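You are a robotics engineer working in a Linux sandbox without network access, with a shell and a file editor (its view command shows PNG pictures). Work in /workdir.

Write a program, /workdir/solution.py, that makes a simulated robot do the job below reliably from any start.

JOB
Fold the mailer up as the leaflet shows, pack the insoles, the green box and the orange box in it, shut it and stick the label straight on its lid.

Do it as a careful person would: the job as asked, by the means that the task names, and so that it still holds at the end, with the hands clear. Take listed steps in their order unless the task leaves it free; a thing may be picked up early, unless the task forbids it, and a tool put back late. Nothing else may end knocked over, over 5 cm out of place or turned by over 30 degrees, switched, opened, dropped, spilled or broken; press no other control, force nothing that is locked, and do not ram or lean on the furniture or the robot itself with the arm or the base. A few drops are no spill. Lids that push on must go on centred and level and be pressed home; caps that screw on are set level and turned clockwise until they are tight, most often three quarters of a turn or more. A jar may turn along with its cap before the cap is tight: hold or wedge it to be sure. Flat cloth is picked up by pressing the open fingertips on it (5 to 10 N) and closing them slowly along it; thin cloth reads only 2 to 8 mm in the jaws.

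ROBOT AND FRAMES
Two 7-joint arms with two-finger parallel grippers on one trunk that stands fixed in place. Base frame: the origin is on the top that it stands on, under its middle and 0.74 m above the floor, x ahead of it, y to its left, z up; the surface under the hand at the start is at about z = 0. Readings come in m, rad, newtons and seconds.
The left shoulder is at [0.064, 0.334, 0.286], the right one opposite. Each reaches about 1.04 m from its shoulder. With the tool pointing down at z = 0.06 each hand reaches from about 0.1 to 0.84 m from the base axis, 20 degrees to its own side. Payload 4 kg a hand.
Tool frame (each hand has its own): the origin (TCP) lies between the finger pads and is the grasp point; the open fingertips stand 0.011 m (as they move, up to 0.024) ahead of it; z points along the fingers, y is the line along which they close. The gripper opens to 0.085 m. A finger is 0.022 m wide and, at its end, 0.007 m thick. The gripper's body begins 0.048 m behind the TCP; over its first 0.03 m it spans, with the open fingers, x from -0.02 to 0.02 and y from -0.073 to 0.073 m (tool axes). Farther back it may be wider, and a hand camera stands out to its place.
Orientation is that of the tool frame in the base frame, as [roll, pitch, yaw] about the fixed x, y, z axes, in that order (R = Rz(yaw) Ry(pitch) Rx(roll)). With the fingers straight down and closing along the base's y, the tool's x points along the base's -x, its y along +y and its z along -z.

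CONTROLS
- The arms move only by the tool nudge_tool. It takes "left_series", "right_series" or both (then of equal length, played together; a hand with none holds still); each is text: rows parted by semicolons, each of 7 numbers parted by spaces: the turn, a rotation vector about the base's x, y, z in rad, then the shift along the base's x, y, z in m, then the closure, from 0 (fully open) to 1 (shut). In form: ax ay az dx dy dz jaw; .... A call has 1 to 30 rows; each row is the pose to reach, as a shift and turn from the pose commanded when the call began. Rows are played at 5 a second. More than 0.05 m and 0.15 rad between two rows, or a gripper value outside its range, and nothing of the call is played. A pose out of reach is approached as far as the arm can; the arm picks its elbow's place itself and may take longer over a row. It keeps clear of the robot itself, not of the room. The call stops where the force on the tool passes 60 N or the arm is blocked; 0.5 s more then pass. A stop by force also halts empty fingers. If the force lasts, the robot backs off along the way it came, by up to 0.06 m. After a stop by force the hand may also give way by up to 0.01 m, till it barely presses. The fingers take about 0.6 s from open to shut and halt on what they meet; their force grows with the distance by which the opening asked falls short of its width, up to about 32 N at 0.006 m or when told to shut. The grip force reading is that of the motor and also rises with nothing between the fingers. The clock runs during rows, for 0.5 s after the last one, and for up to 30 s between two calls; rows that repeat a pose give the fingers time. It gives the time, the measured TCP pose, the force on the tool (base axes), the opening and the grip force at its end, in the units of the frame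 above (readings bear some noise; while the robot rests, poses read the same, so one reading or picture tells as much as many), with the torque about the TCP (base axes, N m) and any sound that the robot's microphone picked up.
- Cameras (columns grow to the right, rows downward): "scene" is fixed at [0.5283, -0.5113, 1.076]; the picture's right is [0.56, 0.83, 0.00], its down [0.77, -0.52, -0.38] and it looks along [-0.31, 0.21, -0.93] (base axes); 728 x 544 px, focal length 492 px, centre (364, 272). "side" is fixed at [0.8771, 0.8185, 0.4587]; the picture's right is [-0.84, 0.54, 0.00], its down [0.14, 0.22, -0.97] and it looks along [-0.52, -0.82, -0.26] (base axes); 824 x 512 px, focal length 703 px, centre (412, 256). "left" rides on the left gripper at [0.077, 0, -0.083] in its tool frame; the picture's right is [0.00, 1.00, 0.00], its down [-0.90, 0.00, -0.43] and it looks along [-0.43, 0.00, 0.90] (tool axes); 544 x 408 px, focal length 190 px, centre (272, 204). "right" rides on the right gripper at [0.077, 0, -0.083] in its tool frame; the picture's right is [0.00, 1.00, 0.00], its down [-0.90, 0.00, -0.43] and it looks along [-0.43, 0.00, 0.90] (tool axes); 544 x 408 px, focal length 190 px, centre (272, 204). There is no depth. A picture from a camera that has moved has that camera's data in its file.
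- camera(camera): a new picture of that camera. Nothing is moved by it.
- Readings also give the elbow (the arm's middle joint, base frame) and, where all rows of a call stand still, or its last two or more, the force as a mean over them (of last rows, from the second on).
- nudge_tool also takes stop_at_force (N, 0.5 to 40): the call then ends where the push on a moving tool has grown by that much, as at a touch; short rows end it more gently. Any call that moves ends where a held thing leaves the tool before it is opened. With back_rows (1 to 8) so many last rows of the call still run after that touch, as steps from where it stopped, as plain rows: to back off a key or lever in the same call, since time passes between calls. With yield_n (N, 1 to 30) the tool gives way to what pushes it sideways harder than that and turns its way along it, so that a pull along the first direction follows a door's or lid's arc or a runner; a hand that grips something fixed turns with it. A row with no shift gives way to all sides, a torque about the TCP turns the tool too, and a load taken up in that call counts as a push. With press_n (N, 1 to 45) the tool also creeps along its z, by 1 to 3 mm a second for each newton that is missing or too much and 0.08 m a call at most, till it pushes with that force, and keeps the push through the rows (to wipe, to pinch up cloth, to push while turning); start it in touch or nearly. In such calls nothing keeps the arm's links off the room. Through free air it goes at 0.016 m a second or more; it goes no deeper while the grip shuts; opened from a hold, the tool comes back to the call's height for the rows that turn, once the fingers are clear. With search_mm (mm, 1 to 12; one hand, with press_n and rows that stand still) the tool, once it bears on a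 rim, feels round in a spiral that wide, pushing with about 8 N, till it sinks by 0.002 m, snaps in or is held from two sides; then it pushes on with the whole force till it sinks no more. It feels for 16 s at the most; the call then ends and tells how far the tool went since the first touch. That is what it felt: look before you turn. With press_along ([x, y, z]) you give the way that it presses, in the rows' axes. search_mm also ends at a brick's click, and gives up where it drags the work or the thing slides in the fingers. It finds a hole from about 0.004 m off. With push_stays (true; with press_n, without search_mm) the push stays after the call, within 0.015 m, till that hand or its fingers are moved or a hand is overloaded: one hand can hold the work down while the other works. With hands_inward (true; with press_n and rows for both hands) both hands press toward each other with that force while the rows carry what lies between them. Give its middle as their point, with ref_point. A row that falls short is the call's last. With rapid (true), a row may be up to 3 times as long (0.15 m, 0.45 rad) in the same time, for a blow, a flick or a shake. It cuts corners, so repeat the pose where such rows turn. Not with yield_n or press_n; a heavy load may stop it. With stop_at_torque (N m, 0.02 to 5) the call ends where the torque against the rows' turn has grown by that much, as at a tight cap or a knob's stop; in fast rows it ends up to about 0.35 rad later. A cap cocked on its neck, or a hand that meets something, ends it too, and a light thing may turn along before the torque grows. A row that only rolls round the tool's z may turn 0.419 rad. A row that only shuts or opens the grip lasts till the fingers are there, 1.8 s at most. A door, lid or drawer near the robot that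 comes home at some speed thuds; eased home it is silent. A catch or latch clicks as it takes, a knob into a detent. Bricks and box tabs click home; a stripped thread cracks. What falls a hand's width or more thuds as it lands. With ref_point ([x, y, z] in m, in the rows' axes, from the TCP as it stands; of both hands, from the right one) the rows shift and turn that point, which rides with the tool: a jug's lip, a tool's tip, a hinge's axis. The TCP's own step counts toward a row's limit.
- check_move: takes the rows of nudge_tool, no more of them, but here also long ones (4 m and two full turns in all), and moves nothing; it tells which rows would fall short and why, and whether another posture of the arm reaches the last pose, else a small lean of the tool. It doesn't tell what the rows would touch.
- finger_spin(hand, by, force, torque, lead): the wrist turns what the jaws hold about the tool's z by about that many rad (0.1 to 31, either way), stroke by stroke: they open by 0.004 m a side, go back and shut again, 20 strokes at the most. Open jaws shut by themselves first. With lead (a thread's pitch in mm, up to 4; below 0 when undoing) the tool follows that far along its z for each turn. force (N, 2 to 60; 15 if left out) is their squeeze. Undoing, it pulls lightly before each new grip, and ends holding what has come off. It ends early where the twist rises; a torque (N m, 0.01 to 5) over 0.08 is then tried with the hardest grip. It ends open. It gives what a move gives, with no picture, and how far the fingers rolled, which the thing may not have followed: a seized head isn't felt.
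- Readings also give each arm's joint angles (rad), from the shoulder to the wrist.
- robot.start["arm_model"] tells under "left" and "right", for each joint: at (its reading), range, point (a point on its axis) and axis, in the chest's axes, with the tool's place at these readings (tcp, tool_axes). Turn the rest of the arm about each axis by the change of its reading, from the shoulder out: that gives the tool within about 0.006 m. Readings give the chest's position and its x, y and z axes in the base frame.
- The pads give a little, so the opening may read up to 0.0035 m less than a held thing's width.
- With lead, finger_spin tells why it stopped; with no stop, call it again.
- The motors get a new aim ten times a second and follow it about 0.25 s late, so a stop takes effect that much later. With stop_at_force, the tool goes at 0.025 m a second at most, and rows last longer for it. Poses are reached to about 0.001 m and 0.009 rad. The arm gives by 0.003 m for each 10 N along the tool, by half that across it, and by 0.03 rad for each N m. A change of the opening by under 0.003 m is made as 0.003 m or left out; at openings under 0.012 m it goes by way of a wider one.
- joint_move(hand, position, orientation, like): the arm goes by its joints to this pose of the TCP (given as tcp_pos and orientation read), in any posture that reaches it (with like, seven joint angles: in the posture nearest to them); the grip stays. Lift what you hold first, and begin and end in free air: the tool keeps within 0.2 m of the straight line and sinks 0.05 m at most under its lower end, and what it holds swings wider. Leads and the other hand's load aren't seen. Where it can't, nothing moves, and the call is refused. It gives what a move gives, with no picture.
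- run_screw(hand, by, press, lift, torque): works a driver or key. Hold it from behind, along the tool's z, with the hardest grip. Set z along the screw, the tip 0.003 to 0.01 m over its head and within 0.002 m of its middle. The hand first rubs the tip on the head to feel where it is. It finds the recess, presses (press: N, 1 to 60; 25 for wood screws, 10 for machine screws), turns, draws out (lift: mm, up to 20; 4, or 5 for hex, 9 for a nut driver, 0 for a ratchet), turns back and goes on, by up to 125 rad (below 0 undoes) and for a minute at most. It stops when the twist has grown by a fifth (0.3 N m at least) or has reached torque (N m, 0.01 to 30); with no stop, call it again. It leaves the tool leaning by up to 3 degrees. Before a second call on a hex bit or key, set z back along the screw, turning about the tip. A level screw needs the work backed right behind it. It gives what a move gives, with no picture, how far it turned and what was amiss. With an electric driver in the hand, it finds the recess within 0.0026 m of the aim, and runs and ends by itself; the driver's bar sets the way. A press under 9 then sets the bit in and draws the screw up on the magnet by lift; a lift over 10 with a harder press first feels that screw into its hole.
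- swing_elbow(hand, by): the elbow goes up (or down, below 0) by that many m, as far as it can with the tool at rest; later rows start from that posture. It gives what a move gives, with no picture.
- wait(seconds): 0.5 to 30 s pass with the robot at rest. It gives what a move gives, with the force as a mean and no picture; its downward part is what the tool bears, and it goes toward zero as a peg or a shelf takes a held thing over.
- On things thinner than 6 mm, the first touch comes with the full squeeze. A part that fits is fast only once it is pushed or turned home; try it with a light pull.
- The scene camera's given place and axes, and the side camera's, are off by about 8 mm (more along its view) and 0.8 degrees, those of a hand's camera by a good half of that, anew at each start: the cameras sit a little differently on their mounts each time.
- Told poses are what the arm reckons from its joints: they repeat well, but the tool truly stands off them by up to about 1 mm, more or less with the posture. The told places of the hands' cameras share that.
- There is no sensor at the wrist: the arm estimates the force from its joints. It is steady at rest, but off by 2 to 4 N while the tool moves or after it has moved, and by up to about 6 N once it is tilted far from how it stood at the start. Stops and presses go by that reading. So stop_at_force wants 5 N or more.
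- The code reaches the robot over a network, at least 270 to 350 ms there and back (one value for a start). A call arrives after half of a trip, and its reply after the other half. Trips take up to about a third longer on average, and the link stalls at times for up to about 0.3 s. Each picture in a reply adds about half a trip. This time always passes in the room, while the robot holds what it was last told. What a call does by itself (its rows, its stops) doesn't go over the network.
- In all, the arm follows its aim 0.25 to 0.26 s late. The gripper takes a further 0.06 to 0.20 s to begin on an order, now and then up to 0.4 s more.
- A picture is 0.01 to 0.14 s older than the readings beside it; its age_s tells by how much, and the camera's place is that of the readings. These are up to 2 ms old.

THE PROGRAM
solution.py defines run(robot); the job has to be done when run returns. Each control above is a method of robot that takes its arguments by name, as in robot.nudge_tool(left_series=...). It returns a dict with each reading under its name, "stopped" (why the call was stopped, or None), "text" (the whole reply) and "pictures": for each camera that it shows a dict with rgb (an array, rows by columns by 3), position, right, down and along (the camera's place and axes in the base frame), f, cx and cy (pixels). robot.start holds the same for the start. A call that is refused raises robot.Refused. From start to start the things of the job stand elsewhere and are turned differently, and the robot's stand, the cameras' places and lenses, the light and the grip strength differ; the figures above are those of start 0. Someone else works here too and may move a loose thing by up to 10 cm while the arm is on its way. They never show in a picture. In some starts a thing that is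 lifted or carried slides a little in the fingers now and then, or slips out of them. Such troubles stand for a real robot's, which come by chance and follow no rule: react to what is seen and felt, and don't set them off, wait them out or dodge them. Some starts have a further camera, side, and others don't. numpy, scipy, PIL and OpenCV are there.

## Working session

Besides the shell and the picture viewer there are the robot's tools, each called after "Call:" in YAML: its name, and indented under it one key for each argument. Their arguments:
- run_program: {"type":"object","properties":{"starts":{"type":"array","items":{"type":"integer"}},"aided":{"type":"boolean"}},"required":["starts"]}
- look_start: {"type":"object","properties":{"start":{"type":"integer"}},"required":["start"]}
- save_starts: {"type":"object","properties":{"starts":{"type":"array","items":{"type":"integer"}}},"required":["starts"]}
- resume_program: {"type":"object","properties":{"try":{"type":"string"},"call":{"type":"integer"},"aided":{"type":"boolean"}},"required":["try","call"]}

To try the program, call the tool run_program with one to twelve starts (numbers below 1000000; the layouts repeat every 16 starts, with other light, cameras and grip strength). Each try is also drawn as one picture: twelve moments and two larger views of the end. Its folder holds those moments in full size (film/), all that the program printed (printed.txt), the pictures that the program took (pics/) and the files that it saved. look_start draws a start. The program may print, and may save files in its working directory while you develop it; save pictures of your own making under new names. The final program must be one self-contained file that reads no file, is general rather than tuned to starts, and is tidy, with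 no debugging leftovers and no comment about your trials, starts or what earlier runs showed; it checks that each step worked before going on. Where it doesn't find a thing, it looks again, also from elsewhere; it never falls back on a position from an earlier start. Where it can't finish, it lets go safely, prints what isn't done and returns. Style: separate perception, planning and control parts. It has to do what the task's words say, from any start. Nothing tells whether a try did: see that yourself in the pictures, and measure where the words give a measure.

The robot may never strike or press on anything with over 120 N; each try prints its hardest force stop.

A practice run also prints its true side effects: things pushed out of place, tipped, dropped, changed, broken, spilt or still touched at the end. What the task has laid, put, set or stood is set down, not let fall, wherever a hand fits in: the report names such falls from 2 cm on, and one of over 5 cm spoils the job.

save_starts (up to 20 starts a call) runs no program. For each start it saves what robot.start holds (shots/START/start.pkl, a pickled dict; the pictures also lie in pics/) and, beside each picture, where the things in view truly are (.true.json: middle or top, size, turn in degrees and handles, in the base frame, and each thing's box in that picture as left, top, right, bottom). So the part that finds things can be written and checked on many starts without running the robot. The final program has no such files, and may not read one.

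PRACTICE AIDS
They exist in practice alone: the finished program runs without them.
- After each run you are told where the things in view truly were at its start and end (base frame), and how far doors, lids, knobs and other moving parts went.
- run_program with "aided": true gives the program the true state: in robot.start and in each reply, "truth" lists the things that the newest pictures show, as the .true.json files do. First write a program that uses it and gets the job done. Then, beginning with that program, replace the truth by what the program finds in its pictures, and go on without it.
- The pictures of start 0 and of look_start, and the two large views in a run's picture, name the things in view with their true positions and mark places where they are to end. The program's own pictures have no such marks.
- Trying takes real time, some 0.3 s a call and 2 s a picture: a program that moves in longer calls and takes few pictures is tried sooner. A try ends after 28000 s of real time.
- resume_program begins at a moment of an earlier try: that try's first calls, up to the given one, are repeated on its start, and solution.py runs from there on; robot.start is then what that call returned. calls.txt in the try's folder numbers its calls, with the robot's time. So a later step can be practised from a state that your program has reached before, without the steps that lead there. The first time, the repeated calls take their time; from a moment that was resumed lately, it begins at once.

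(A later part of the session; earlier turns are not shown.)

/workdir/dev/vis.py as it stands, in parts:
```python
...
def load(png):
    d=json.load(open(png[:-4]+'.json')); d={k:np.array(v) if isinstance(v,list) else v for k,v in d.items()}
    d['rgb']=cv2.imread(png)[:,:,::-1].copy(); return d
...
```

```bash
cd /workdir && cat dev/x3.py; cat dev/lib1.py dev/b.py
```

```text
def lidpt(x,rho,L,off=0):
    """point of the lid, off toward its inner side"""
    a=rad(L); return mm(x,49-rho*np.sin(a)-off*np.cos(a),62.5+rho*np.cos(a)-off*np.sin(a))
def open_lid(j):
    W=leaning(-20,-40,-Y)
    j.travel(right=[Pose(lidpt(-65,80,0,30),W)])
    way=[Pose(lidpt(-65,80,L,9),W) for L in(0,-20,-40,-62)]
    j.stroke('right',way+way[-1:]*10+way[-2::-1]+[Pose(lidpt(-90,100,0,40),W)],0.12)
def pack(j,name,along,free,tilt=0,depth=0.011):
    rig=j.rig; h='right'; t=j.s.truth[name]; P=Place(*t['centre'][:2],rad(t['yaw'])); w=t['size'][1]
    opts=[]
    for cam in(X,-X):
        for lean in range(-40,41,5):
            W=leaning(lean,0,cam); G=Pose(vec(along,0,0.025-depth+0.4*abs(W[2,0])*PAD_HALF_WIDTH),W,w+0.014); g=P.carry([G])[0]
            if min(rig.arms[h].slack(g),rig.arms[h].slack(g.shifted(0.05*Z)))<0.005 or abs(rig.arms[h].roll(g))>2.7: continue
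            for flip in(0,np.pi):
                R=turn(Z,flip)@turn(Y,rad(tilt))
                D=Pose(turn(Z,flip)@(G.tip*[1,1,0])+Z*{'insoles':0.034,'green box':0.040,'orange box':0.040}[name],R@W,0); d=j.M.carry([D])[0]
                if rig.arms[h].slack(d)<0.005 or abs(rig.arms[h].roll(d))>2.7: continue
                opts.append((abs(lean)/10+abs(rig.arms[h].roll(g))*0.3+abs(rig.arms[h].roll(g)-rig.arms[h].roll(d))*0.3,g,d))
    _,g,d=min(opts,key=lambda o:o[0])
    rig.travel(right=[Pose(j.M.to_base(mm(-200,-30,120)),rig.aim[h].axes,w),g.at_height(0.10)])
    rig.move(h,[0.15,g.shifted(0.02*Z),0.06,g,g.opened(w+0.003)]); rig.move(h,[Pose.from_tcp(g.opened(w).tcp,g.axes,0)])
    w=float(rig.read(h,'width')); print('width',w)
    if w<0.01: w=0.05
    tight=lambda p:Pose.from_tcp(p.opened(w).tcp,p.axes,0)
    rig.move(h,[tight(g.at_height(0.10))],0.12); rig.travel(right=[tight(d.at_height(0.10).shifted(j.M.axes@mm(-200,-30,0))),tight(d.at_height(0.10))])
    rig.move(h,[tight(d.at_height(0.06))],0.1); rig.move(h,[tight(d)],0.025,stop_at_force=6)
    print('down',j.M.to_own(rig.pose(h).tip)); rig.settle(h)
    o=Pose.from_tcp(rig.aim[h].tcp,d.axes,free)
    rig.move(h,[o,o,o,0.04,o.shifted(0.02*Z).opened(free+0.008),0.2,o.at_height(0.11).opened(free+0.008)]); rig.look(h); j.locate()
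    print('laid',j.M.to_own(j.s.truth[name]['centre']),j.s.truth[name]['yaw'],j.s.truth[name]['tilt'])

def pointing(z,camera):
    z=unit(z); x=unit(camera-z*(camera@z)); return np.column_stack([x,np.cross(z,x),z])
def up_dir(a): return vec(0,-np.sin(rad(a)),np.cos(rad(a)))
def steady(j,s):
    h='left' if s>0 else 'right'; H=at(s*99,-10,61,leaning(s*21,-12,s*X))
    j.travel(**{h:[H.shifted(mm(s*40,-30,50)),H.shifted(0.025*Z)]}); j.hold(h,H,25,0.5)
def tuck(j):
    def kp(L,K,gap=0,x=-55): return Pose(lidpt(x,95,L)+0.041*up_dir(L+K),pointing(X,-up_dir(L+K)),gap/1000)
    j.travel(right=[kp(-22,21,70,-170).shifted(mm(0,-120,0)),kp(-22,21,70,-150)]); j.rig.raise_elbow('right'); j.locate('side')
    j.stroke('right',[kp(-22,21,70),kp(-22,21,0),kp(-22,21,0)],0.15)
    j.stroke('right',[kp(-20,30),kp(-12,50),kp(-5,70),kp(0,90),kp(0,110),kp(0,125),kp(0,138)]); j.rig.look('side'); j.rig.wait(4)
    j.stroke('right',[kp(0,120),kp(0,100),kp(0,82)]); j.stroke('right',[kp(0,82,30)]*3+[0.2,kp(0,82,30,-165)])
def wing(j,s,L=-8):
    h='left' if s>0 else 'right'; W=pointing(vec(-s,0.45,-0.25),-Y)
    def on(a,L=L,r=0.040):
        inn=up_dir(L+90); along=s*X*np.cos(rad(a))+inn*np.sin(rad(a)); ahead=inn*np.cos(rad(a))-s*X*np.sin(rad(a))
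        return Pose(lidpt(s*82,52,L)+r*along-ahead*(CARD/2+corner_offset(W,ahead)@ahead),W)
    j.travel(**{h:[Pose(lidpt(s*175,52,L,30),W),Pose(lidpt(s*160,52,L,-35),W)]})
    j.stroke(h,[Pose(lidpt(s*120,52,L,-35),W),on(0),on(30,L+5),on(60,L+5),on(90)])
    j.stroke(h,[on(120),on(145,L-4),on(160,L-6),on(172,L-4)]); j.rig.look('side'); j.rig.wait(3)
    j.stroke(h,[on(150),on(120),on(90),Pose(lidpt(s*160,52,L,60),W)],0.15)
def straddle(L,K,a=30,rho=None,x=25,extra=0):
    rho=rho or 95-a
    p1=lidpt(x,rho,L,-1.5); p2=lidpt(x,95,L)+a/1000*up_dir(L+K)-0.0015*up_dir(L+K+90)
    y=unit(p1-p2); p2=p2-y*extra/1000
    return Pose((p1+p2)/2,pointing(np.cross(y,X),-X),np.linalg.norm(p1-p2))
def shut(j):
    h='left'; A=straddle(35,75,42,65)
    j.travel(left=[at(150,-50,200,leaning(30,-25,-Y),85)]); j.rig.repose(h,j.M.carry([at(60,40,215,A.axes,85)])[0],0.3); j.locate('side')
    j.stroke(h,[0.2,at(25,50,200,A.axes,85),at(25,50,175,A.axes,85),0.1,at(25,30,140,A.axes,85),at(25,10,132,A.axes,85),straddle(35,75,42,65,extra=20)])
    j.stroke(h,[straddle(*b) for b in((35,75,42,65),(38,90,40,65),(42,103,36,65),(45,112,32,65),(52,113,30),(58,113,30),(63,113,30),(70,110,28))]+[straddle(70,110,28,extra=25)]*3,0.04)
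    def top(L,gap=0.05):
        return Pose(lidpt(25,72,L,-1.5)-Y*gap/2,pointing(-Z,-X),gap)
    j.stroke(h,[top(L) for L in(76,84,90,92)],0.04)
    j.stroke(h,[top(90).shifted(0.06*Z)]); j.rig.look('side'); j.rig.look('left')
def wall(j,s,goal=None):
    h='left' if s>0 else 'right'; H=at(s*89.5,-14,40,leaning(0,-35,-Y),36)
    j.travel(**{h:[H.shifted(mm(0,-30,60))]})
    j.stroke(h,[H.shifted(0.03*Z),H,H.opened(0.02),H.opened(0),H.opened(0)])
    if goal: carry(j,s,goal)
def carry(j,s,goal):
    h='left' if s>0 else 'right'; H=j.own(h); j.M=goal; j.stroke(h,[H]); j.locate('side')
def unwall(j,s):
    h='left' if s>0 else 'right'; H=j.own(h).opened(0.036); j.stroke(h,[H,H,H,H.shifted(mm(0,-10,45))]); j.locate('side')

def peel(j):
    rig=j.rig; t=j.s.truth['label']; P=Place(*t['centre'][:2],rad(t['yaw'])); h='left'
    j.stroke('right',[j.own('right').shifted(0.03*Z)]); 
    rig.travel(left=[rig.aim[h].at_height(0.2).shifted(0.1*Y)],right=j.M.carry([at(-150,0,130,leaning(-20,-10,-X))]))
    rig.repose(h,P.carry([at(20,-30,170,leaning(0,-30,-X),60)])[0],0); rig.look(h)
    z=vec(0,np.cos(rad(22)),-np.sin(rad(22))); g=Pose(mm(38,-21,79),pointing(z,-X))
    rig.travel(left=P.carry([g.opened(0.03).backed(0.05).shifted(0.03*Z),g.opened(0.03).backed(0.025)]))
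    rig.move(h,P.carry([g.opened(0.03),g.opened(0.015),g,g]),0.05)
    def side(a,front): R=turn(Y,-rad(a)); c=mm(front,0,75.5); return Pose(c+R@(g.tip-c),R@g.axes)
    rig.move(h,P.carry([side(a,f) for a,f in((15,20),(30,17),(40,10),(45,0),(45,-17),(45,-35),(45,-60))]+[0.1,side(45,-60).shifted(0.03*Z)]),0.025)
    rig.look(h); print(j.s.truth['label'],j.s.truth['label feeder'])
def stick(j):
    rig=j.rig; h='left'
    def held(tilt,slope,lift=0):
        z=lambda a:vec(0,np.cos(rad(a)),-np.sin(rad(a)))
        return Pose(mm(38,33,63+lift)-0.054*z(slope),pointing(z(tilt),-X))
    def tell(c='left'): rig.look(c); t=j.s.truth['label']; print(j.M.to_own(t['centre']),t['yaw'],t['tilt'],t['foot_top_z'])
    j.locate('side'); j.travel(left=[held(25,25,50).shifted(mm(100,-30,0)),held(25,25,15)]); tell(); rig.look('right')
    j.stroke(h,[held(25,25)],0.02); tell()
    j.stroke(h,[held(25,18),held(25,11.5)],0.02); tell()
    W=leaning(-15,-8,-Y)
    def dab(x,y): return [0.1,at(x,y,78,W),0.03,at(x,y,63.5,W),at(x,y,63.5,W)]
    j.travel(right=[at(-30,22,110,W)])
    j.stroke('right',dab(-15,20)); tell()
    o=held(25,11.5); o=o.shifted(o.axes[:,1]*np.sign(o.axes[2,1])*0.005).opened(0.01)
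    j.stroke(h,[o,o,o]); tell(); j.stroke(h,[o.shifted(-0.01*Y)],0.02); tell(); j.stroke(h,[o.shifted(-0.025*Y)],0.02); tell(); j.stroke(h,[o.shifted(mm(60,-70,40))]); tell()
    for y in(22,0,-22):
        j.stroke('right',sum([[j.up('right',0.078)] if x==-35 else [] for x in(-35,)],[])+sum([dab(x,y)+[0.1,at(x,y,78,W)] for x in(-30,5,40)],[])); tell('right')
    j.travel(right=[at(-30,40,160,W)]); tell('right')

import json, pickle, time, sys
np.set_printoptions(precision=4, suppress=True, linewidth=200)
PIV={'right inner wall':(161,0),'right wall top':(154,0),'right outer wall':(93,0),'left inner wall':(-161,0),'left wall top':(-154,0),'left outer wall':(-93,0),'front wall':(0,-49),'back wall':(0,49),'lid':(0,110),'tuck flap':(0,205),'right front ear':(90,-80),'right back ear':(90,80),'left front ear':(-90,-80),'left back ear':(-90,80)}
ABBR={'front wall':'F','back wall':'B','lid':'L','tuck flap':'K'}
for _s,_a in(('right','+'),('left','-')):
    ABBR.update({f'{_s} front ear':'Ef'+_a,f'{_s} back ear':'Eb'+_a,f'{_s} outer wall':'O'+_a,f'{_s} wall top':'T'+_a,f'{_s} inner wall':'I'+_a,f'{_s} lid wing':'W'+_a})
class Spy:
    """wraps robot: keeps truth, logs"""
    def __init__(s,robot):
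        s.r=robot; s.truth={}; s.Refused=robot.Refused; s.n=RESUME_N; s.fresh=set(); s.rig=None; s.pending=None; s.shown={}; s.extra=lambda:None; s.states={}; s.state=pickle.loads(RESUME) if RESUME else None
        st=dict(robot.start)
        if 'left_width' not in st: st.update(robot.wait(seconds=0.5)); s.n+=1
        st.setdefault('arm_model',ARM_MODEL); s.start=st; s.note(st,'start')
    def note(s,rep,name):
        if 'left_width' in rep: s.last=rep
        T=rep.get('truth') or []
        if isinstance(T,dict): T=T.get('things',[])
        if T: s.fresh={t['name'] for t in T}
        for t in T: s.truth[t['name']]=t
        with open('log.jsonl','a') as f: f.write(json.dumps(dict({k:v for k,v in rep.items() if k not in('pictures','arm_model')},call=name,n=s.n),default=str)+'\n')
        tx=rep.get('text','')
        if name!='start':
            if rep.get('stopped'): print('  STOP',s.n,rep['stopped'][:160])
            for line in tx.split('\n'):
                if any(w in line.lower() for w in(' short','sound','click','thud','heard')): print('  TXT',s.n,line[:260])
    def __getattr__(s,name):
        f=getattr(s.r,name)
        def call(**k):
            s.flush(); s.save(); s.n+=1; rep=f(**k); s.note(rep,name)
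            if name!='camera':
                fr=sys._getframe(1); N=[]
                while fr:
                    if fr.f_code.co_name=='run': break
                    if fr.f_code.co_name not in('play','move','wait','stroke'): N.append(fr.f_code.co_name)
                    fr=fr.f_back
                s.pending=N[0] if N else name
            return rep
        return call
    def attach(s,rig):
        s.rig=rig
        if s.state:
            rig.aim={h:Pose(*a) for h,a in s.state['aim'].items()}
            if type(s.r).__name__=='Mock':
                for h,a in rig.aim.items(): s.r.st.update({h+'_tcp_pos':list(a.tcp),h+'_orientation':list(Rotation.from_matrix(a.axes).as_euler('xyz')),h+'_width':a.gap,h+'_joint angles':RESUME_J[h]})
                s.r.st['truth']=list(s.state['truth'].values()); s.truth={}; s.fresh=set()
            s.truth={**s.state['truth'],**s.truth}
        return rig
    def flush(s):
        if s.pending: s.show(s.pending,auto=True)
    def save(s):
        if s.rig:
            with open('states.pkl','ab') as f: pickle.dump((s.n,dict(aim={h:(a.tip,a.axes,a.gap) for h,a in s.rig.aim.items()},truth=s.truth,extra=s.extra())),f)
    def place(s):
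        m=s.truth['mailer']; A=[(0,0)];B=[m['centre'][:2]]
        for n,p in PIV.items():
            t=s.truth.get('mailer '+n)
            if t and t['name'] in s.fresh and abs(t['pivot'][2]-0.002)<0.004: A.append(vec(*p)/1000);B.append(t['pivot'][:2])
        if len(A)<4: return Place(*m['centre'][:2],rad(m['yaw']))
        A=np.array(A,float)@[1,1j];B=np.array(B)@[1,1j]
        a=np.angle(((B-B.mean())*np.conj(A-A.mean())).sum()); c=B.mean()-A.mean()*np.exp(1j*a)
        return Place(c.real,c.imag,a)
    def ang(s,a):
        return next(s.truth['mailer '+n]['now'] for n,b in ABBR.items() if b==a)
    def show(s,tag='',auto=False):
        rig=s.rig; s.save(); s.pending=None
        m=s.truth.get('mailer'); L=s.last; out=''
        if m:
            v=vec(*np.array(m['centre'])*1000,m['yaw'],m['tilt'])
            if not auto or np.abs(v-s.shown.get('M',0)).max()>1.1: out+="M(%.0f,%.0f,%.0f|%.0f|%.0f) "%tuple(v); s.shown['M']=v
        for n,a in ABBR.items():
            if 'mailer '+n in s.fresh:
                v=s.truth['mailer '+n]['now']
                if abs(v-(s.shown.get(a,0) if auto else 0))>1.5: out+=f"{a}={v:.0f} "; s.shown[a]=v
        R=turn(Z,rad(m['yaw'])) if m else np.eye(3)
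        for h in HANDS:
            F=np.array(L[h+'_force'])@R
            if not auto or np.abs(F-s.shown.get(h,0)).max()>3.5:
                s.shown[h]=F
                if np.abs(F).max()>3.5: out+=f"|{h[0]} F({','.join('%.0f'%v for v in F)}) e({','.join('%.0f'%v for v in (np.array(L[h+'_tcp_pos'])-rig.aim[h].tcp)@R*1000)}) "
            w=L[h+'_width']-rig.aim[h].gap
            if abs(w-s.shown.get(h+'w',0))>0.001: out+=f"|{h[0]} w{L[h+'_width']*1000:.1f} "; s.shown[h+'w']=w
        if out or not auto: print(f"[{s.n}] {tag} t{L['t']:.0f} "+out)
import json,sys,glob,pickle,subprocess,os
os.chdir('/workdir'); out=''.join(open(f).read() for f in sorted(glob.glob('src/[a-y]_*.py')))+open('dev/model.py').read()
res='RESUME_N=0; RESUME=None\n'; tail=''; st='0'
for a in sys.argv[1:]:
    if a[0]=='@':
        r,n=a[1:].split(':'); d=glob.glob(f'runs/{r}*' if '_' not in r else f'runs/{r}')[0]; S={}; st=str(int(d.split('start')[1])%16)
        with open(d+'/states.pkl','rb') as f:
            try:
                while 1: k,v=pickle.load(f); S[k]=v
            except EOFError: pass
        res=f'RESUME_N={n}; RESUME={pickle.dumps(S[int(n)])!r}\n'
        L=[l for l in map(json.loads,open(d+'/log.jsonl')) if l['n']<=int(n) and 'left_width' in l][-1]
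        res+='RESUME_J=%r\n'%{h:L[h+'_joint angles'] for h in('left','right')}
    elif '=' in a: tail+=a+'\n'
    else: tail+=open(f'dev/{a}.py').read()
open('solution.py','w').write(out+res+open('dev/lib1.py').read()+tail)
os.system(f'python3 dev/mock.py {st} 2>&1 | tail -40 | cut -c1-200; date')
```

```bash
cd /workdir && cat dev/mock.py dev/vis.py dev/lay.py dev/mont.py; head -c 600 dev/model.py; python3 dev/lay.py
```

```text
"""kinematic mock: only catches python errors and row-limit errors"""
import sys,pickle,runpy,io,contextlib,os,numpy as np
from scipy.spatial.transform import Rotation as R
from scipy.spatial.distance import cdist
NT=27
def cloud(p,q,j):
    h=(1-j)*.0425; tip=np.sqrt(.0575**2-(h-.0057)**2)-.0332; P=[]
    for d,x,y in((0,.011,h+.008),(.007,.011,h+.0127),(.02,.011,h+.018),(.038,.0195,h+.026),(.05,.0195,h+.0315),(.07,.0195,max(.048,h+.03)),(.088,.0195,.062+h*.2)):
        P+=[(a*x,b*y,tip-d) for a in(-1,0,1) for b in(-1,0,1)]
    for z in np.arange(-.05,-.33,-.02): P+=[((.0375 if z>-.12 else .044)*np.cos(a),(.0375 if z>-.12 else .044)*np.sin(a),z) for a in np.arange(12)*np.pi/6]
    P+=[(x,y,z) for x in(-.054,.06,.08,.10) for y in(-.02,0,.02) for z in(-.085,-.105,-.125)]+[(x,y,z) for x in(.06,.09) for y in(-.045,-.02,0,.02,.045) for z in(-.15,-.17)]
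    return q.apply(P)+p
class Mock:
    class Refused(Exception): pass
    def __init__(s,n):
        import json
        s.start=pickle.load(open(f'/workdir/shots/{n}/start.pkl','rb')); T={}
        for c in('scene','side','left','right'):
            for t in json.load(open(f'/workdir/shots/{n}/pics/000_{c}.true.json'))['things']: T[t['name']]=t
        s.start['truth']=list(T.values()); s.st=dict(s.start,text='',stopped=None); s.arms=G['Rig'](s).arms
    def who(s):
        f=sys._getframe(3); N=[]
        while f and f.f_code.co_name!='run':
            if f.f_code.co_name not in('play','move','stroke','travel','<module>'): N.append(f'{f.f_code.co_name}:{f.f_lineno}')
            f=f.f_back
        return N[:2]
    def nudge_tool(s,**k):
        C={h:[cloud(s.st[h+'_tcp_pos'],R.from_euler('xyz',s.st[h+'_orientation']),1-s.st[h+'_width']/.085)]*30 for h in('left','right')}
        for h in('left','right'):
            if h+'_series' in k:
                rows=np.array([[float(v) for v in r.split()] for r in k[h+'_series'].split(';')]); assert len(rows)<=30
                a=np.vstack([np.zeros(7),rows]); m=3 if k.get('rapid') else 1
                assert np.linalg.norm(np.diff(a[:,3:6],axis=0),axis=1).max()<=0.05*m
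                assert (R.from_rotvec(a[1:,:3])*R.from_rotvec(a[:-1,:3]).inv()).magnitude().max()<=0.15*m
                P=s.st[h+'_tcp_pos']+rows[:,3:6]; Q=R.from_rotvec(rows[:,:3])*R.from_euler('xyz',s.st[h+'_orientation'])
                d=np.linalg.norm(P-0.3095*Q.apply([0,0,1])-[0.06,0.33 if h=='left' else -0.33,0.286],axis=1)
                if d.min()<0.243 or d.max()>0.72: print('REACH',h,s.who(),d.min().round(3),d.max().round(3),file=sys.stderr)
                J=np.array(s.st[h+'_joint angles']); JJ=[]
                p0,q0=np.array(s.st[h+'_tcp_pos']),R.from_euler('xyz',s.st[h+'_orientation'])
                for p,q in zip(P,Q):
                    for u in(.25,.5,.75,1): J=s.arms[h].follow(J,G['Pose'].from_tcp(p0+u*(p-p0),(R.from_rotvec(u*(q*q0.inv()).as_rotvec())*q0).as_matrix(),0))
                    p0,q0=p,q; JJ.append(J)
                JJ=np.array(JJ); s.st[h+'_joint angles']=list(J); m=np.minimum(JJ-s.arms[h].limits[:,0],s.arms[h].limits[:,1]-JJ).min(0)
                if m.min()<0.02: print('JOINT',h,s.who(),'j',m.argmin()+1,m.min().round(2),'j6',abs(JJ[:,5]).min().round(2),file=sys.stderr)
                if os.environ.get('JV')==h: print(s.who()[:1],J.round(2),file=sys.stderr)
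                C[h]=[cloud(p,q,j) for p,q,j in zip(P,Q,rows[:,6])]
                s.st[h+'_tcp_pos']=list(s.st[h+'_tcp_pos']+rows[-1,3:6]); s.st[h+'_width']=0.085*(1-rows[-1,6])
                s.st[h+'_orientation']=list((R.from_rotvec(rows[-1,:3])*R.from_euler('xyz',s.st[h+'_orientation'])).as_euler('xyz'))
        d=min(cdist(a,b).min() for a,b in zip(*C.values())); z=min(a[:,2].min() for c in C.values() for a in [x[NT:] for x in c])
        if d<0.012 or z<-0.002: print('CLOSE',s.who(),d.round(3),z.round(3),file=sys.stderr)
        s.st['t']+=len(rows)*0.2+0.85; return dict(s.st)
    def joint_move(s,hand,position,orientation,like=None):
        s.st[hand+'_tcp_pos']=position; s.st[hand+'_orientation']=orientation; s.st[hand+'_joint angles']=like; s.st['t']+=4; return dict(s.st)
    def swing_elbow(s,hand,by):
        J=s.arms[hand].posture(G['Pose'].from_tcp(np.array(s.st[hand+'_tcp_pos']),R.from_euler('xyz',s.st[hand+'_orientation']).as_matrix(),0),0)[0]
        if s.st[hand+'_joint angles'][5]<0: print('FLIPPED',hand,file=sys.stderr)
        s.st[hand+'_joint angles']=list(J); s.st['t']+=3; return dict(s.st)
    def wait(s,seconds): s.st['t']+=seconds; return dict(s.st)
    def __getattr__(s,n): return lambda **k: dict(s.st)
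os.chdir('/tmp'); G=runpy.run_path('/workdir/solution.py'); m=Mock(int(sys.argv[1]) if len(sys.argv)>1 else 0)
with contextlib.redirect_stdout(io.StringIO()): G['run'](m)
print('mock ok, t',round(m.st['t']))
import numpy as np, cv2, json
def load(png):
    d=json.load(open(png[:-4]+'.json')); d={k:np.array(v) if isinstance(v,list) else v for k,v in d.items()}
    d['rgb']=cv2.imread(png)[:,:,::-1].copy(); return d
def proj(p,X):
    d=np.asarray(X,float)-p['position']; z=d@p['along']
    return np.stack([p['cx']+p['f']*(d@p['right'])/z,p['cy']+p['f']*(d@p['down'])/z],-1)
def ortho(p,c,yaw,xr,yr,res,z=0.003):
    xs=np.arange(xr[0],xr[1],res); ys=np.arange(yr[1],yr[0],-res); X,Y=np.meshgrid(xs,ys)
    W=np.stack([c[0]+X*np.cos(yaw)-Y*np.sin(yaw),c[1]+X*np.sin(yaw)+Y*np.cos(yaw),X*0+z],-1)
    uv=proj(p,W).astype(np.float32)-0.5
    return cv2.remap(p['rgb'],uv[...,0],uv[...,1],cv2.INTER_CUBIC)
import json,numpy as np,cv2
def things(n):
    T={}
    for c in('scene','side','left','right'):
        for t in json.load(open(f'/workdir/shots/{n}/pics/000_{c}.true.json'))['things']: T[t['name']]=t
    return T
if __name__=='__main__':
  W=np.full((4*300,4*400,3),255,np.uint8)
  half=[(90,-109),(109,-106),(134,-91),(134,-52),(154,-50),(219,-43),(219,43),(154,50),(134,52),(134,91),(109,106),(82,112),(118,131),(133,151),(133,180),(82,197),(77,259)]
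  out=np.array(half+[(-x,y) for x,y in half[::-1]])/1000
  for n in range(16):
    T=things(n); f=lambda k:(f"{T[k]['centre'][0]:.3f},{T[k]['centre'][1]:.3f},{T[k]['yaw']:.0f}" if k in T else '-')
    print(n,'M',f('mailer'),'feeder',f('label feeder'),'label',f('label'),'board',f('goods board'),[k for k in T if not any(w in k for w in('mailer','label','box','insoles','board'))])
    px=lambda P:np.int32(np.c_[n%4*400+230+P[:,1]*250,n//4*300+110+P[:,0]*250])
    for k,t in T.items():
        if 'size' in t and 'centre' in t:
            a=np.radians(t['yaw']); R=np.array([[np.cos(a),-np.sin(a)],[np.sin(a),np.cos(a)]])
            P=(out if k=='mailer' else np.array([[1,1],[1,-1],[-1,-1],[-1,1]])*np.array(t['size'][:2])/2)@R.T+t['centre'][:2]
            cv2.polylines(W,[px(P)],True,(0,0,200) if k=='mailer' else (0,0,0))
    for c in((.06,.33),(.06,-.33),(0,0)): cv2.circle(W,tuple(px(np.array([c]))[0]),12,(200,0,0))
    cv2.putText(W,str(n),(n%4*400+5,n//4*300+20),0,0.6,(0,0,0))
  cv2.imwrite('v/a.png',W)
import sys,cv2,numpy as np
def mont(files,out='v/a.png',cols=3,w=520):
    ims=[]
    for f in files:
        crop=None
        if '@' in f: f,c=f.split('@'); crop=[int(x) for x in c.split(',')]
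        im=cv2.imread(f)
        if crop: im=im[crop[1]:crop[3],crop[0]:crop[2]]
        im=cv2.resize(im,(w,int(im.shape[0]*w/im.shape[1])),interpolation=cv2.INTER_CUBIC if w>im.shape[1] else cv2.INTER_AREA)
        cv2.putText(im,f.split('/')[-1][:-4],(3,14),0,0.5,(0,255,255)); ims.append(im)
    h=max(i.shape[0] for i in ims); rows=-(-len(ims)//cols); W=np.zeros((rows*h,min(cols,len(ims))*w,3),np.uint8)
    for k,i in enumerate(ims): W[k//cols*h:k//cols*h+i.shape[0],k%cols*w:k%cols*w+w]=i
    cv2.imwrite(out,W)
if __name__=='__main__': mont(sys.argv[3:],cols=int(sys.argv[1]),w=int(sys.argv[2]))
ARM_MODEL={"left": {"at": [0.82502, 0.40212, 0.02862, 1.54252, -0.01134, 1.19677, 2.34782], "range": [[-3.05433, 3.05433], [-2.19911, 2.19911], [-3.05433, 3.05433], [0.03491, 2.53073], [-3.05433, 3.05433], [-2.04204, 2.04204], [-3.05433, 3.05433]], "point": [[0.06, 0.33, -0.1283], [0.0639, 0.3336, 0.0], [0.1245, 0.2775, 0.1936], [0.1758, 0.2125, 0.3871], [0.3072, 0.0697, 0.311], [0.3762, -0.0008, 0.2723], [0.3762, -0.0009, 0.1049]], "axis": [[0.0, 0.0, -1.0], [0.7346, 0.6785, 0.0], [0.2656, -0.2875, 0.9202], [0.7164, 0.6976, 0.0112], [0.6524, -0.6642, -0.3651], [0.7136, 0.7006, 0.0006], [0.0000 M 0.221,-0.220,96 feeder 0.178,0.179,73 label 0.225,0.164,73 board 0.086,-0.572,-103 ['work t-shirt', 'laundry tub']
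1 M 0.157,-0.172,106 feeder - label 0.107,0.163,62 board 0.173,-0.553,-173 ['work t-shirt', 'laundry tub']
2 M 0.194,-0.166,98 feeder - label 0.150,0.129,86 board 0.205,-0.623,180 ['work t-shirt', 'laundry tub']
3 M 0.228,-0.204,115 feeder - label 0.202,0.146,61 board 0.218,-0.636,1 ['work t-shirt', 'laundry tub']
4 M 0.222,-0.276,87 feeder - label 0.204,0.139,88 board 0.157,-0.601,68 ['work t-shirt', 'laundry tub']
5 M 0.187,-0.134,55 feeder 0.150,0.147,88 label 0.200,0.146,88 board 0.231,-0.558,-14 []
6 M 0.216,-0.170,72 feeder 0.202,0.170,103 label 0.250,0.181,103 board 0.242,-0.535,-180 []
7 M 0.197,-0.252,80 feeder - label 0.187,0.048,81 board 0.072,-0.626,96 ['work t-shirt', 'laundry tub']
8 M 0.103,0.165,-75 feeder 0.197,-0.105,-65 label 0.152,-0.126,-65 board - ['work t-shirt']
9 M 0.208,-0.274,117 feeder - label 0.201,0.096,104 board 0.170,-0.620,92 ['work t-shirt', 'laundry tub']
10 M 0.211,-0.173,65 feeder - label 0.179,0.145,99 board - []
11 M 0.221,-0.190,127 feeder - label 0.228,0.147,83 board 0.127,-0.569,78 ['work t-shirt', 'laundry tub']
12 M 0.223,-0.235,81 feeder - label 0.194,0.050,75 board 0.240,-0.639,-177 ['work t-shirt']
13 M 0.214,-0.193,73 feeder - label 0.189,0.149,75 board 0.201,-0.645,178 ['work t-shirt', 'laundry tub']
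14 M 0.222,-0.173,75 feeder 0.131,0.096,105 label 0.179,0.109,105 board 0.151,-0.587,94 ['work t-shirt']
15 M 0.152,-0.175,79 feeder - label 0.108,0.165,115 board 0.067,-0.571,87 ['work t-shirt', 'laundry tub']
```

View /workdir/start0/pics/000_scene.png

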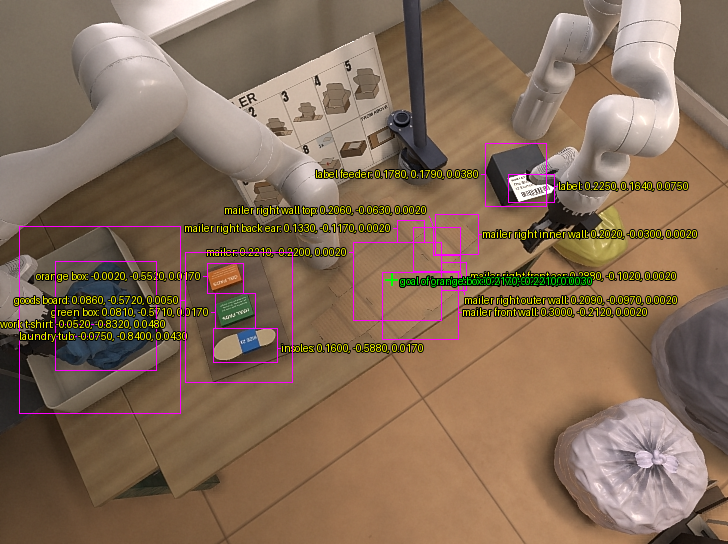

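```bash
cd /workdir && ls runs | head -20; ls runs/002*/pics | head -40; ls runs/003*/pics | head -30; cat runs/002*/pics/00[1-3]*.json | head -c 1200; ls runs/044*/pics runs/043*/pics runs/047*/pics runs/050*/pics runs/054*/pics | grep -v json | tr '\n' ' '
```

```text
002_start0
003_start14
004_start0
005_start0
006_start0
007_start0
008_start0
009_start0
010_start0
011_start0
011_start16
011_start32
012_start0
013_start0
014_start0
015_start0
016_start0
017_start0
018_start0
019_start0
000_left.json
000_left.png
000_right.json
000_right.png
000_scene.json
000_scene.png
000_side.json
000_side.png
003_left.json
003_left.png
006_left.json
006_left.png
008_left.json
008_left.png
010_left.json
010_left.png
013_left.json
013_left.png
022_scene.json
022_scene.png
025_scene.json
025_scene.png
000_left.json
000_left.png
000_right.json
000_right.png
000_scene.json
000_scene.png
000_side.json
000_side.png
009_left.json
009_left.png
010_side.json
010_side.png
023_left.json
023_left.png
024_side.json
024_side.png
027_left.json
027_left.png
{"position": [0.1464, -0.2195, 0.3083], "right": [0.0018, 1.0, -0.0001], "down": [1.0, -0.0018, 0.0007], "along": [0.0007, -0.0001, -1.0], "f": 189.6, "cx": 272.0, "cy": 204.0, "age_s": 0.07}runs/043_start0/pics: 087_side.png  runs/044_start0/pics: 105_side.png 110_side.png 119_side.png 138_left.png 139_side.png  runs/047_start0/pics: 162_right.png 173_right.png 183_right.png 191_side.png  runs/050_start0/pics: 227_side.png 232_side.png 240_side.png 241_right.png 249_side.png 250_left.png  runs/054_start0/pics: 228_side.png 230_side.png 236_side.png 242_side.png 243_left.png 247_left.png 252_left.png 253_side.png 255_left.png 256_right.png 258_left.png 260_left.png 263_left.png 265_left.png 267_left.png 269_left.png 271_left.png 274_right.png 276_right.png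 278_right.png 280_right.png 
```

```bash
cd /workdir && python3 dev/mont.py 3 544 runs/002_start0/pics/003_left.png runs/002_start0/pics/006_left.png runs/003_start14/pics/009_left.png runs/044_start0/pics/138_left.png runs/047_start0/pics/183_right.png runs/050_start0/pics/250_left.png
```

```text
(no output)
```

View /workdir/v/a.png

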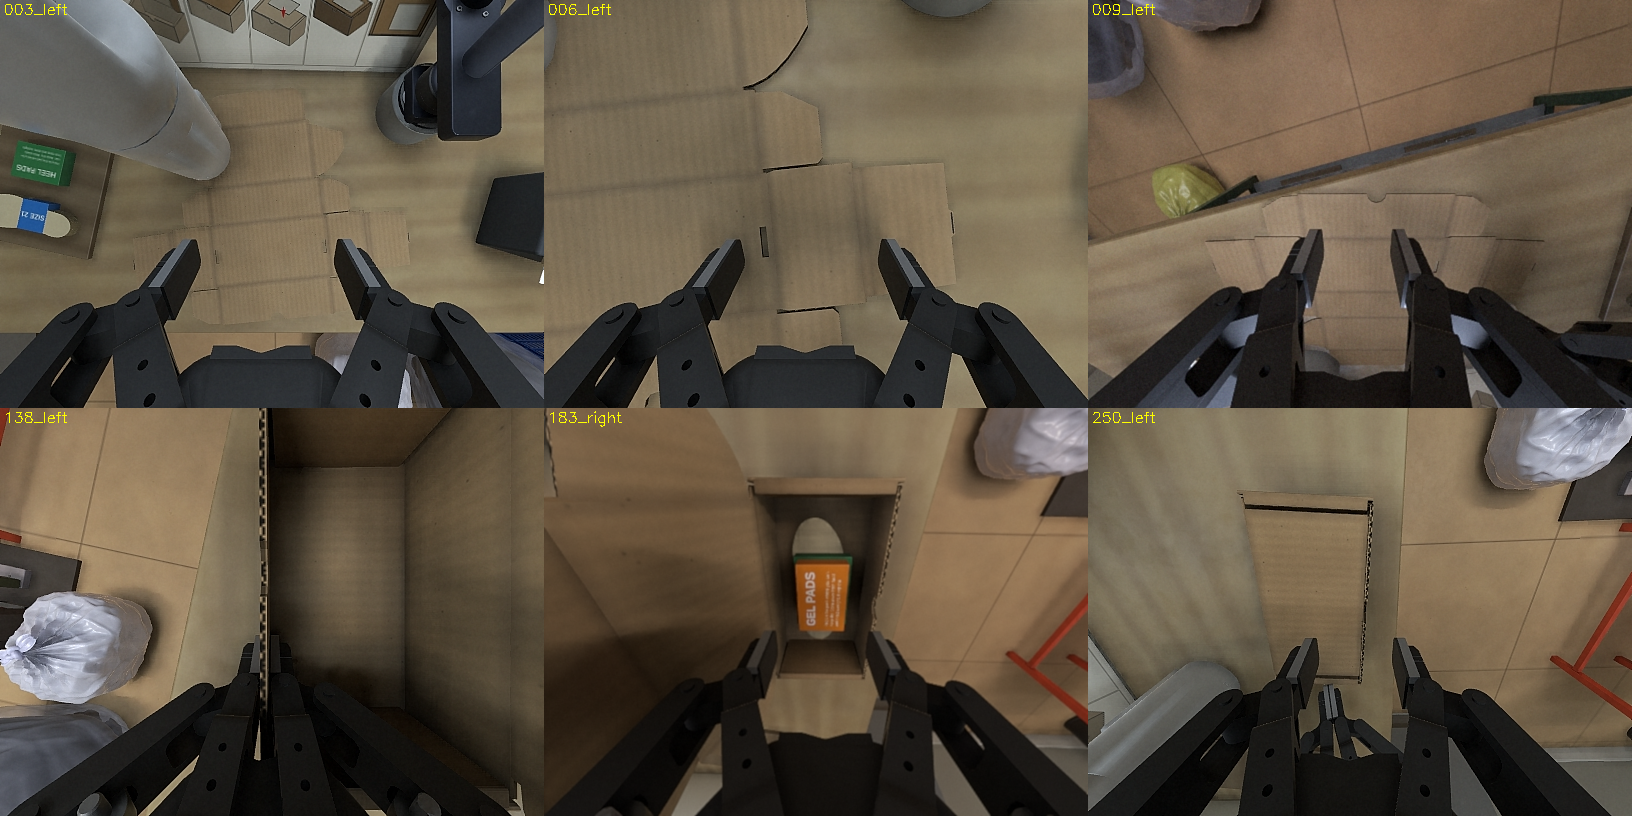

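```bash
cd /workdir && python3 dev/mont.py 2 816 shots/0/pics/000_left.png@0,204,544,408 shots/3/pics/000_left.png@0,204,544,408 shots/7/pics/000_right.png@0,204,544,408 shots/12/pics/000_left.png@0,204,544,408 runs/002_start0/pics/006_left.png@110,225,270,345 runs/002_start0/pics/006_left.png@290,225,450,345; python3 - <<'E'
import json,pickle,numpy as np
from scipy.spatial.transform import Rotation as R
np.set_printoptions(precision=4,suppress=True)
for n in range(0,16,2):
    s=pickle.load(open(f'shots/{n}/start.pkl','rb'))
    for h in('left','right'):
        p=s['pictures'][h]; A=R.from_euler('xyz',s[h+'_orientation']).as_matrix()
        print(n,h,(np.array(p['position'])-s[h+'_tcp_pos'])@A,np.array(p['along'])@A,p['f'],p['cx'],p['cy'],p['rgb'].shape,s[h+'_width'],list(s['pictures']) if h=='left' else '')
E
```

```text
0 left [ 0.0758  0.0003 -0.0836] [-0.4297  0.0002  0.903 ] 189.6 272.0 204.0 (408, 544, 3) 0.0853 ['scene', 'right', 'left', 'side']
0 right [ 0.077  -0.0003 -0.0822] [-0.4285  0.0021  0.9035] 189.6 272.0 204.0 (408, 544, 3) 0.0853 
2 left [ 0.0772  0.0016 -0.0837] [-0.4309  0.0002  0.9024] 189.6 272.0 204.0 (408, 544, 3) 0.0851 ['scene', 'right', 'left', 'side']
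2 right [ 0.0767  0.0002 -0.0824] [-0.4303 -0.0019  0.9027] 189.6 272.0 204.0 (408, 544, 3) 0.0851 
4 left [ 0.0754 -0.0004 -0.0835] [-0.4292  0.0013  0.9032] 189.6 272.0 204.0 (408, 544, 3) 0.0852 ['scene', 'right', 'left', 'side']
4 right [ 0.0767 -0.0003 -0.0825] [-0.4301  0.0019  0.9028] 189.6 272.0 204.0 (408, 544, 3) 0.0852 
6 left [ 0.0787  0.0006 -0.0835] [-0.4314  0.0009  0.9021] 189.6 272.0 204.0 (408, 544, 3) 0.0853 ['scene', 'right', 'left', 'side']
6 right [ 0.0767  0.0001 -0.0825] [-0.4308  0.0011  0.9024] 189.6 272.0 204.0 (408, 544, 3) 0.0853 
8 left [ 0.0758  0.0009 -0.0837] [-0.4306  0.0003  0.9025] 189.6 272.0 204.0 (408, 544, 3) 0.0851 ['scene', 'right', 'left', 'side']
8 right [ 0.0769  0.     -0.0823] [-0.4312  0.0006  0.9023] 189.6 272.0 204.0 (408, 544, 3) 0.0851 
10 left [ 0.0761 -0.0012 -0.0835] [-0.4283 -0.0019  0.9036] 189.6 272.0 204.0 (408, 544, 3) 0.0853 ['scene', 'right', 'left', 'side']
10 right [ 0.0771  0.     -0.0824] [-0.4297 -0.      0.9029] 189.6 272.0 204.0 (408, 544, 3) 0.0853 
12 left [ 0.0786 -0.0007 -0.084 ] [-0.4314  0.0007  0.9021] 189.6 272.0 204.0 (408, 544, 3) 0.0853 ['scene', 'right', 'left', 'side']
12 right [ 0.0769  0.0002 -0.0822] [-0.43    0.0009  0.9028] 189.6 272.0 204.0 (408, 544, 3) 0.0853 
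14 left [ 0.076   0.0008 -0.0837] [-0.4302  0.0013  0.9027] 189.6 272.0 204.0 (408, 544, 3) 0.0853 ['scene', 'right', 'left', 'side']
14 right [ 0.0767  0.     -0.0825] [-0.4296 -0.0005  0.9031] 189.6 272.0 204.0 (408, 544, 3) 0.0853 
```

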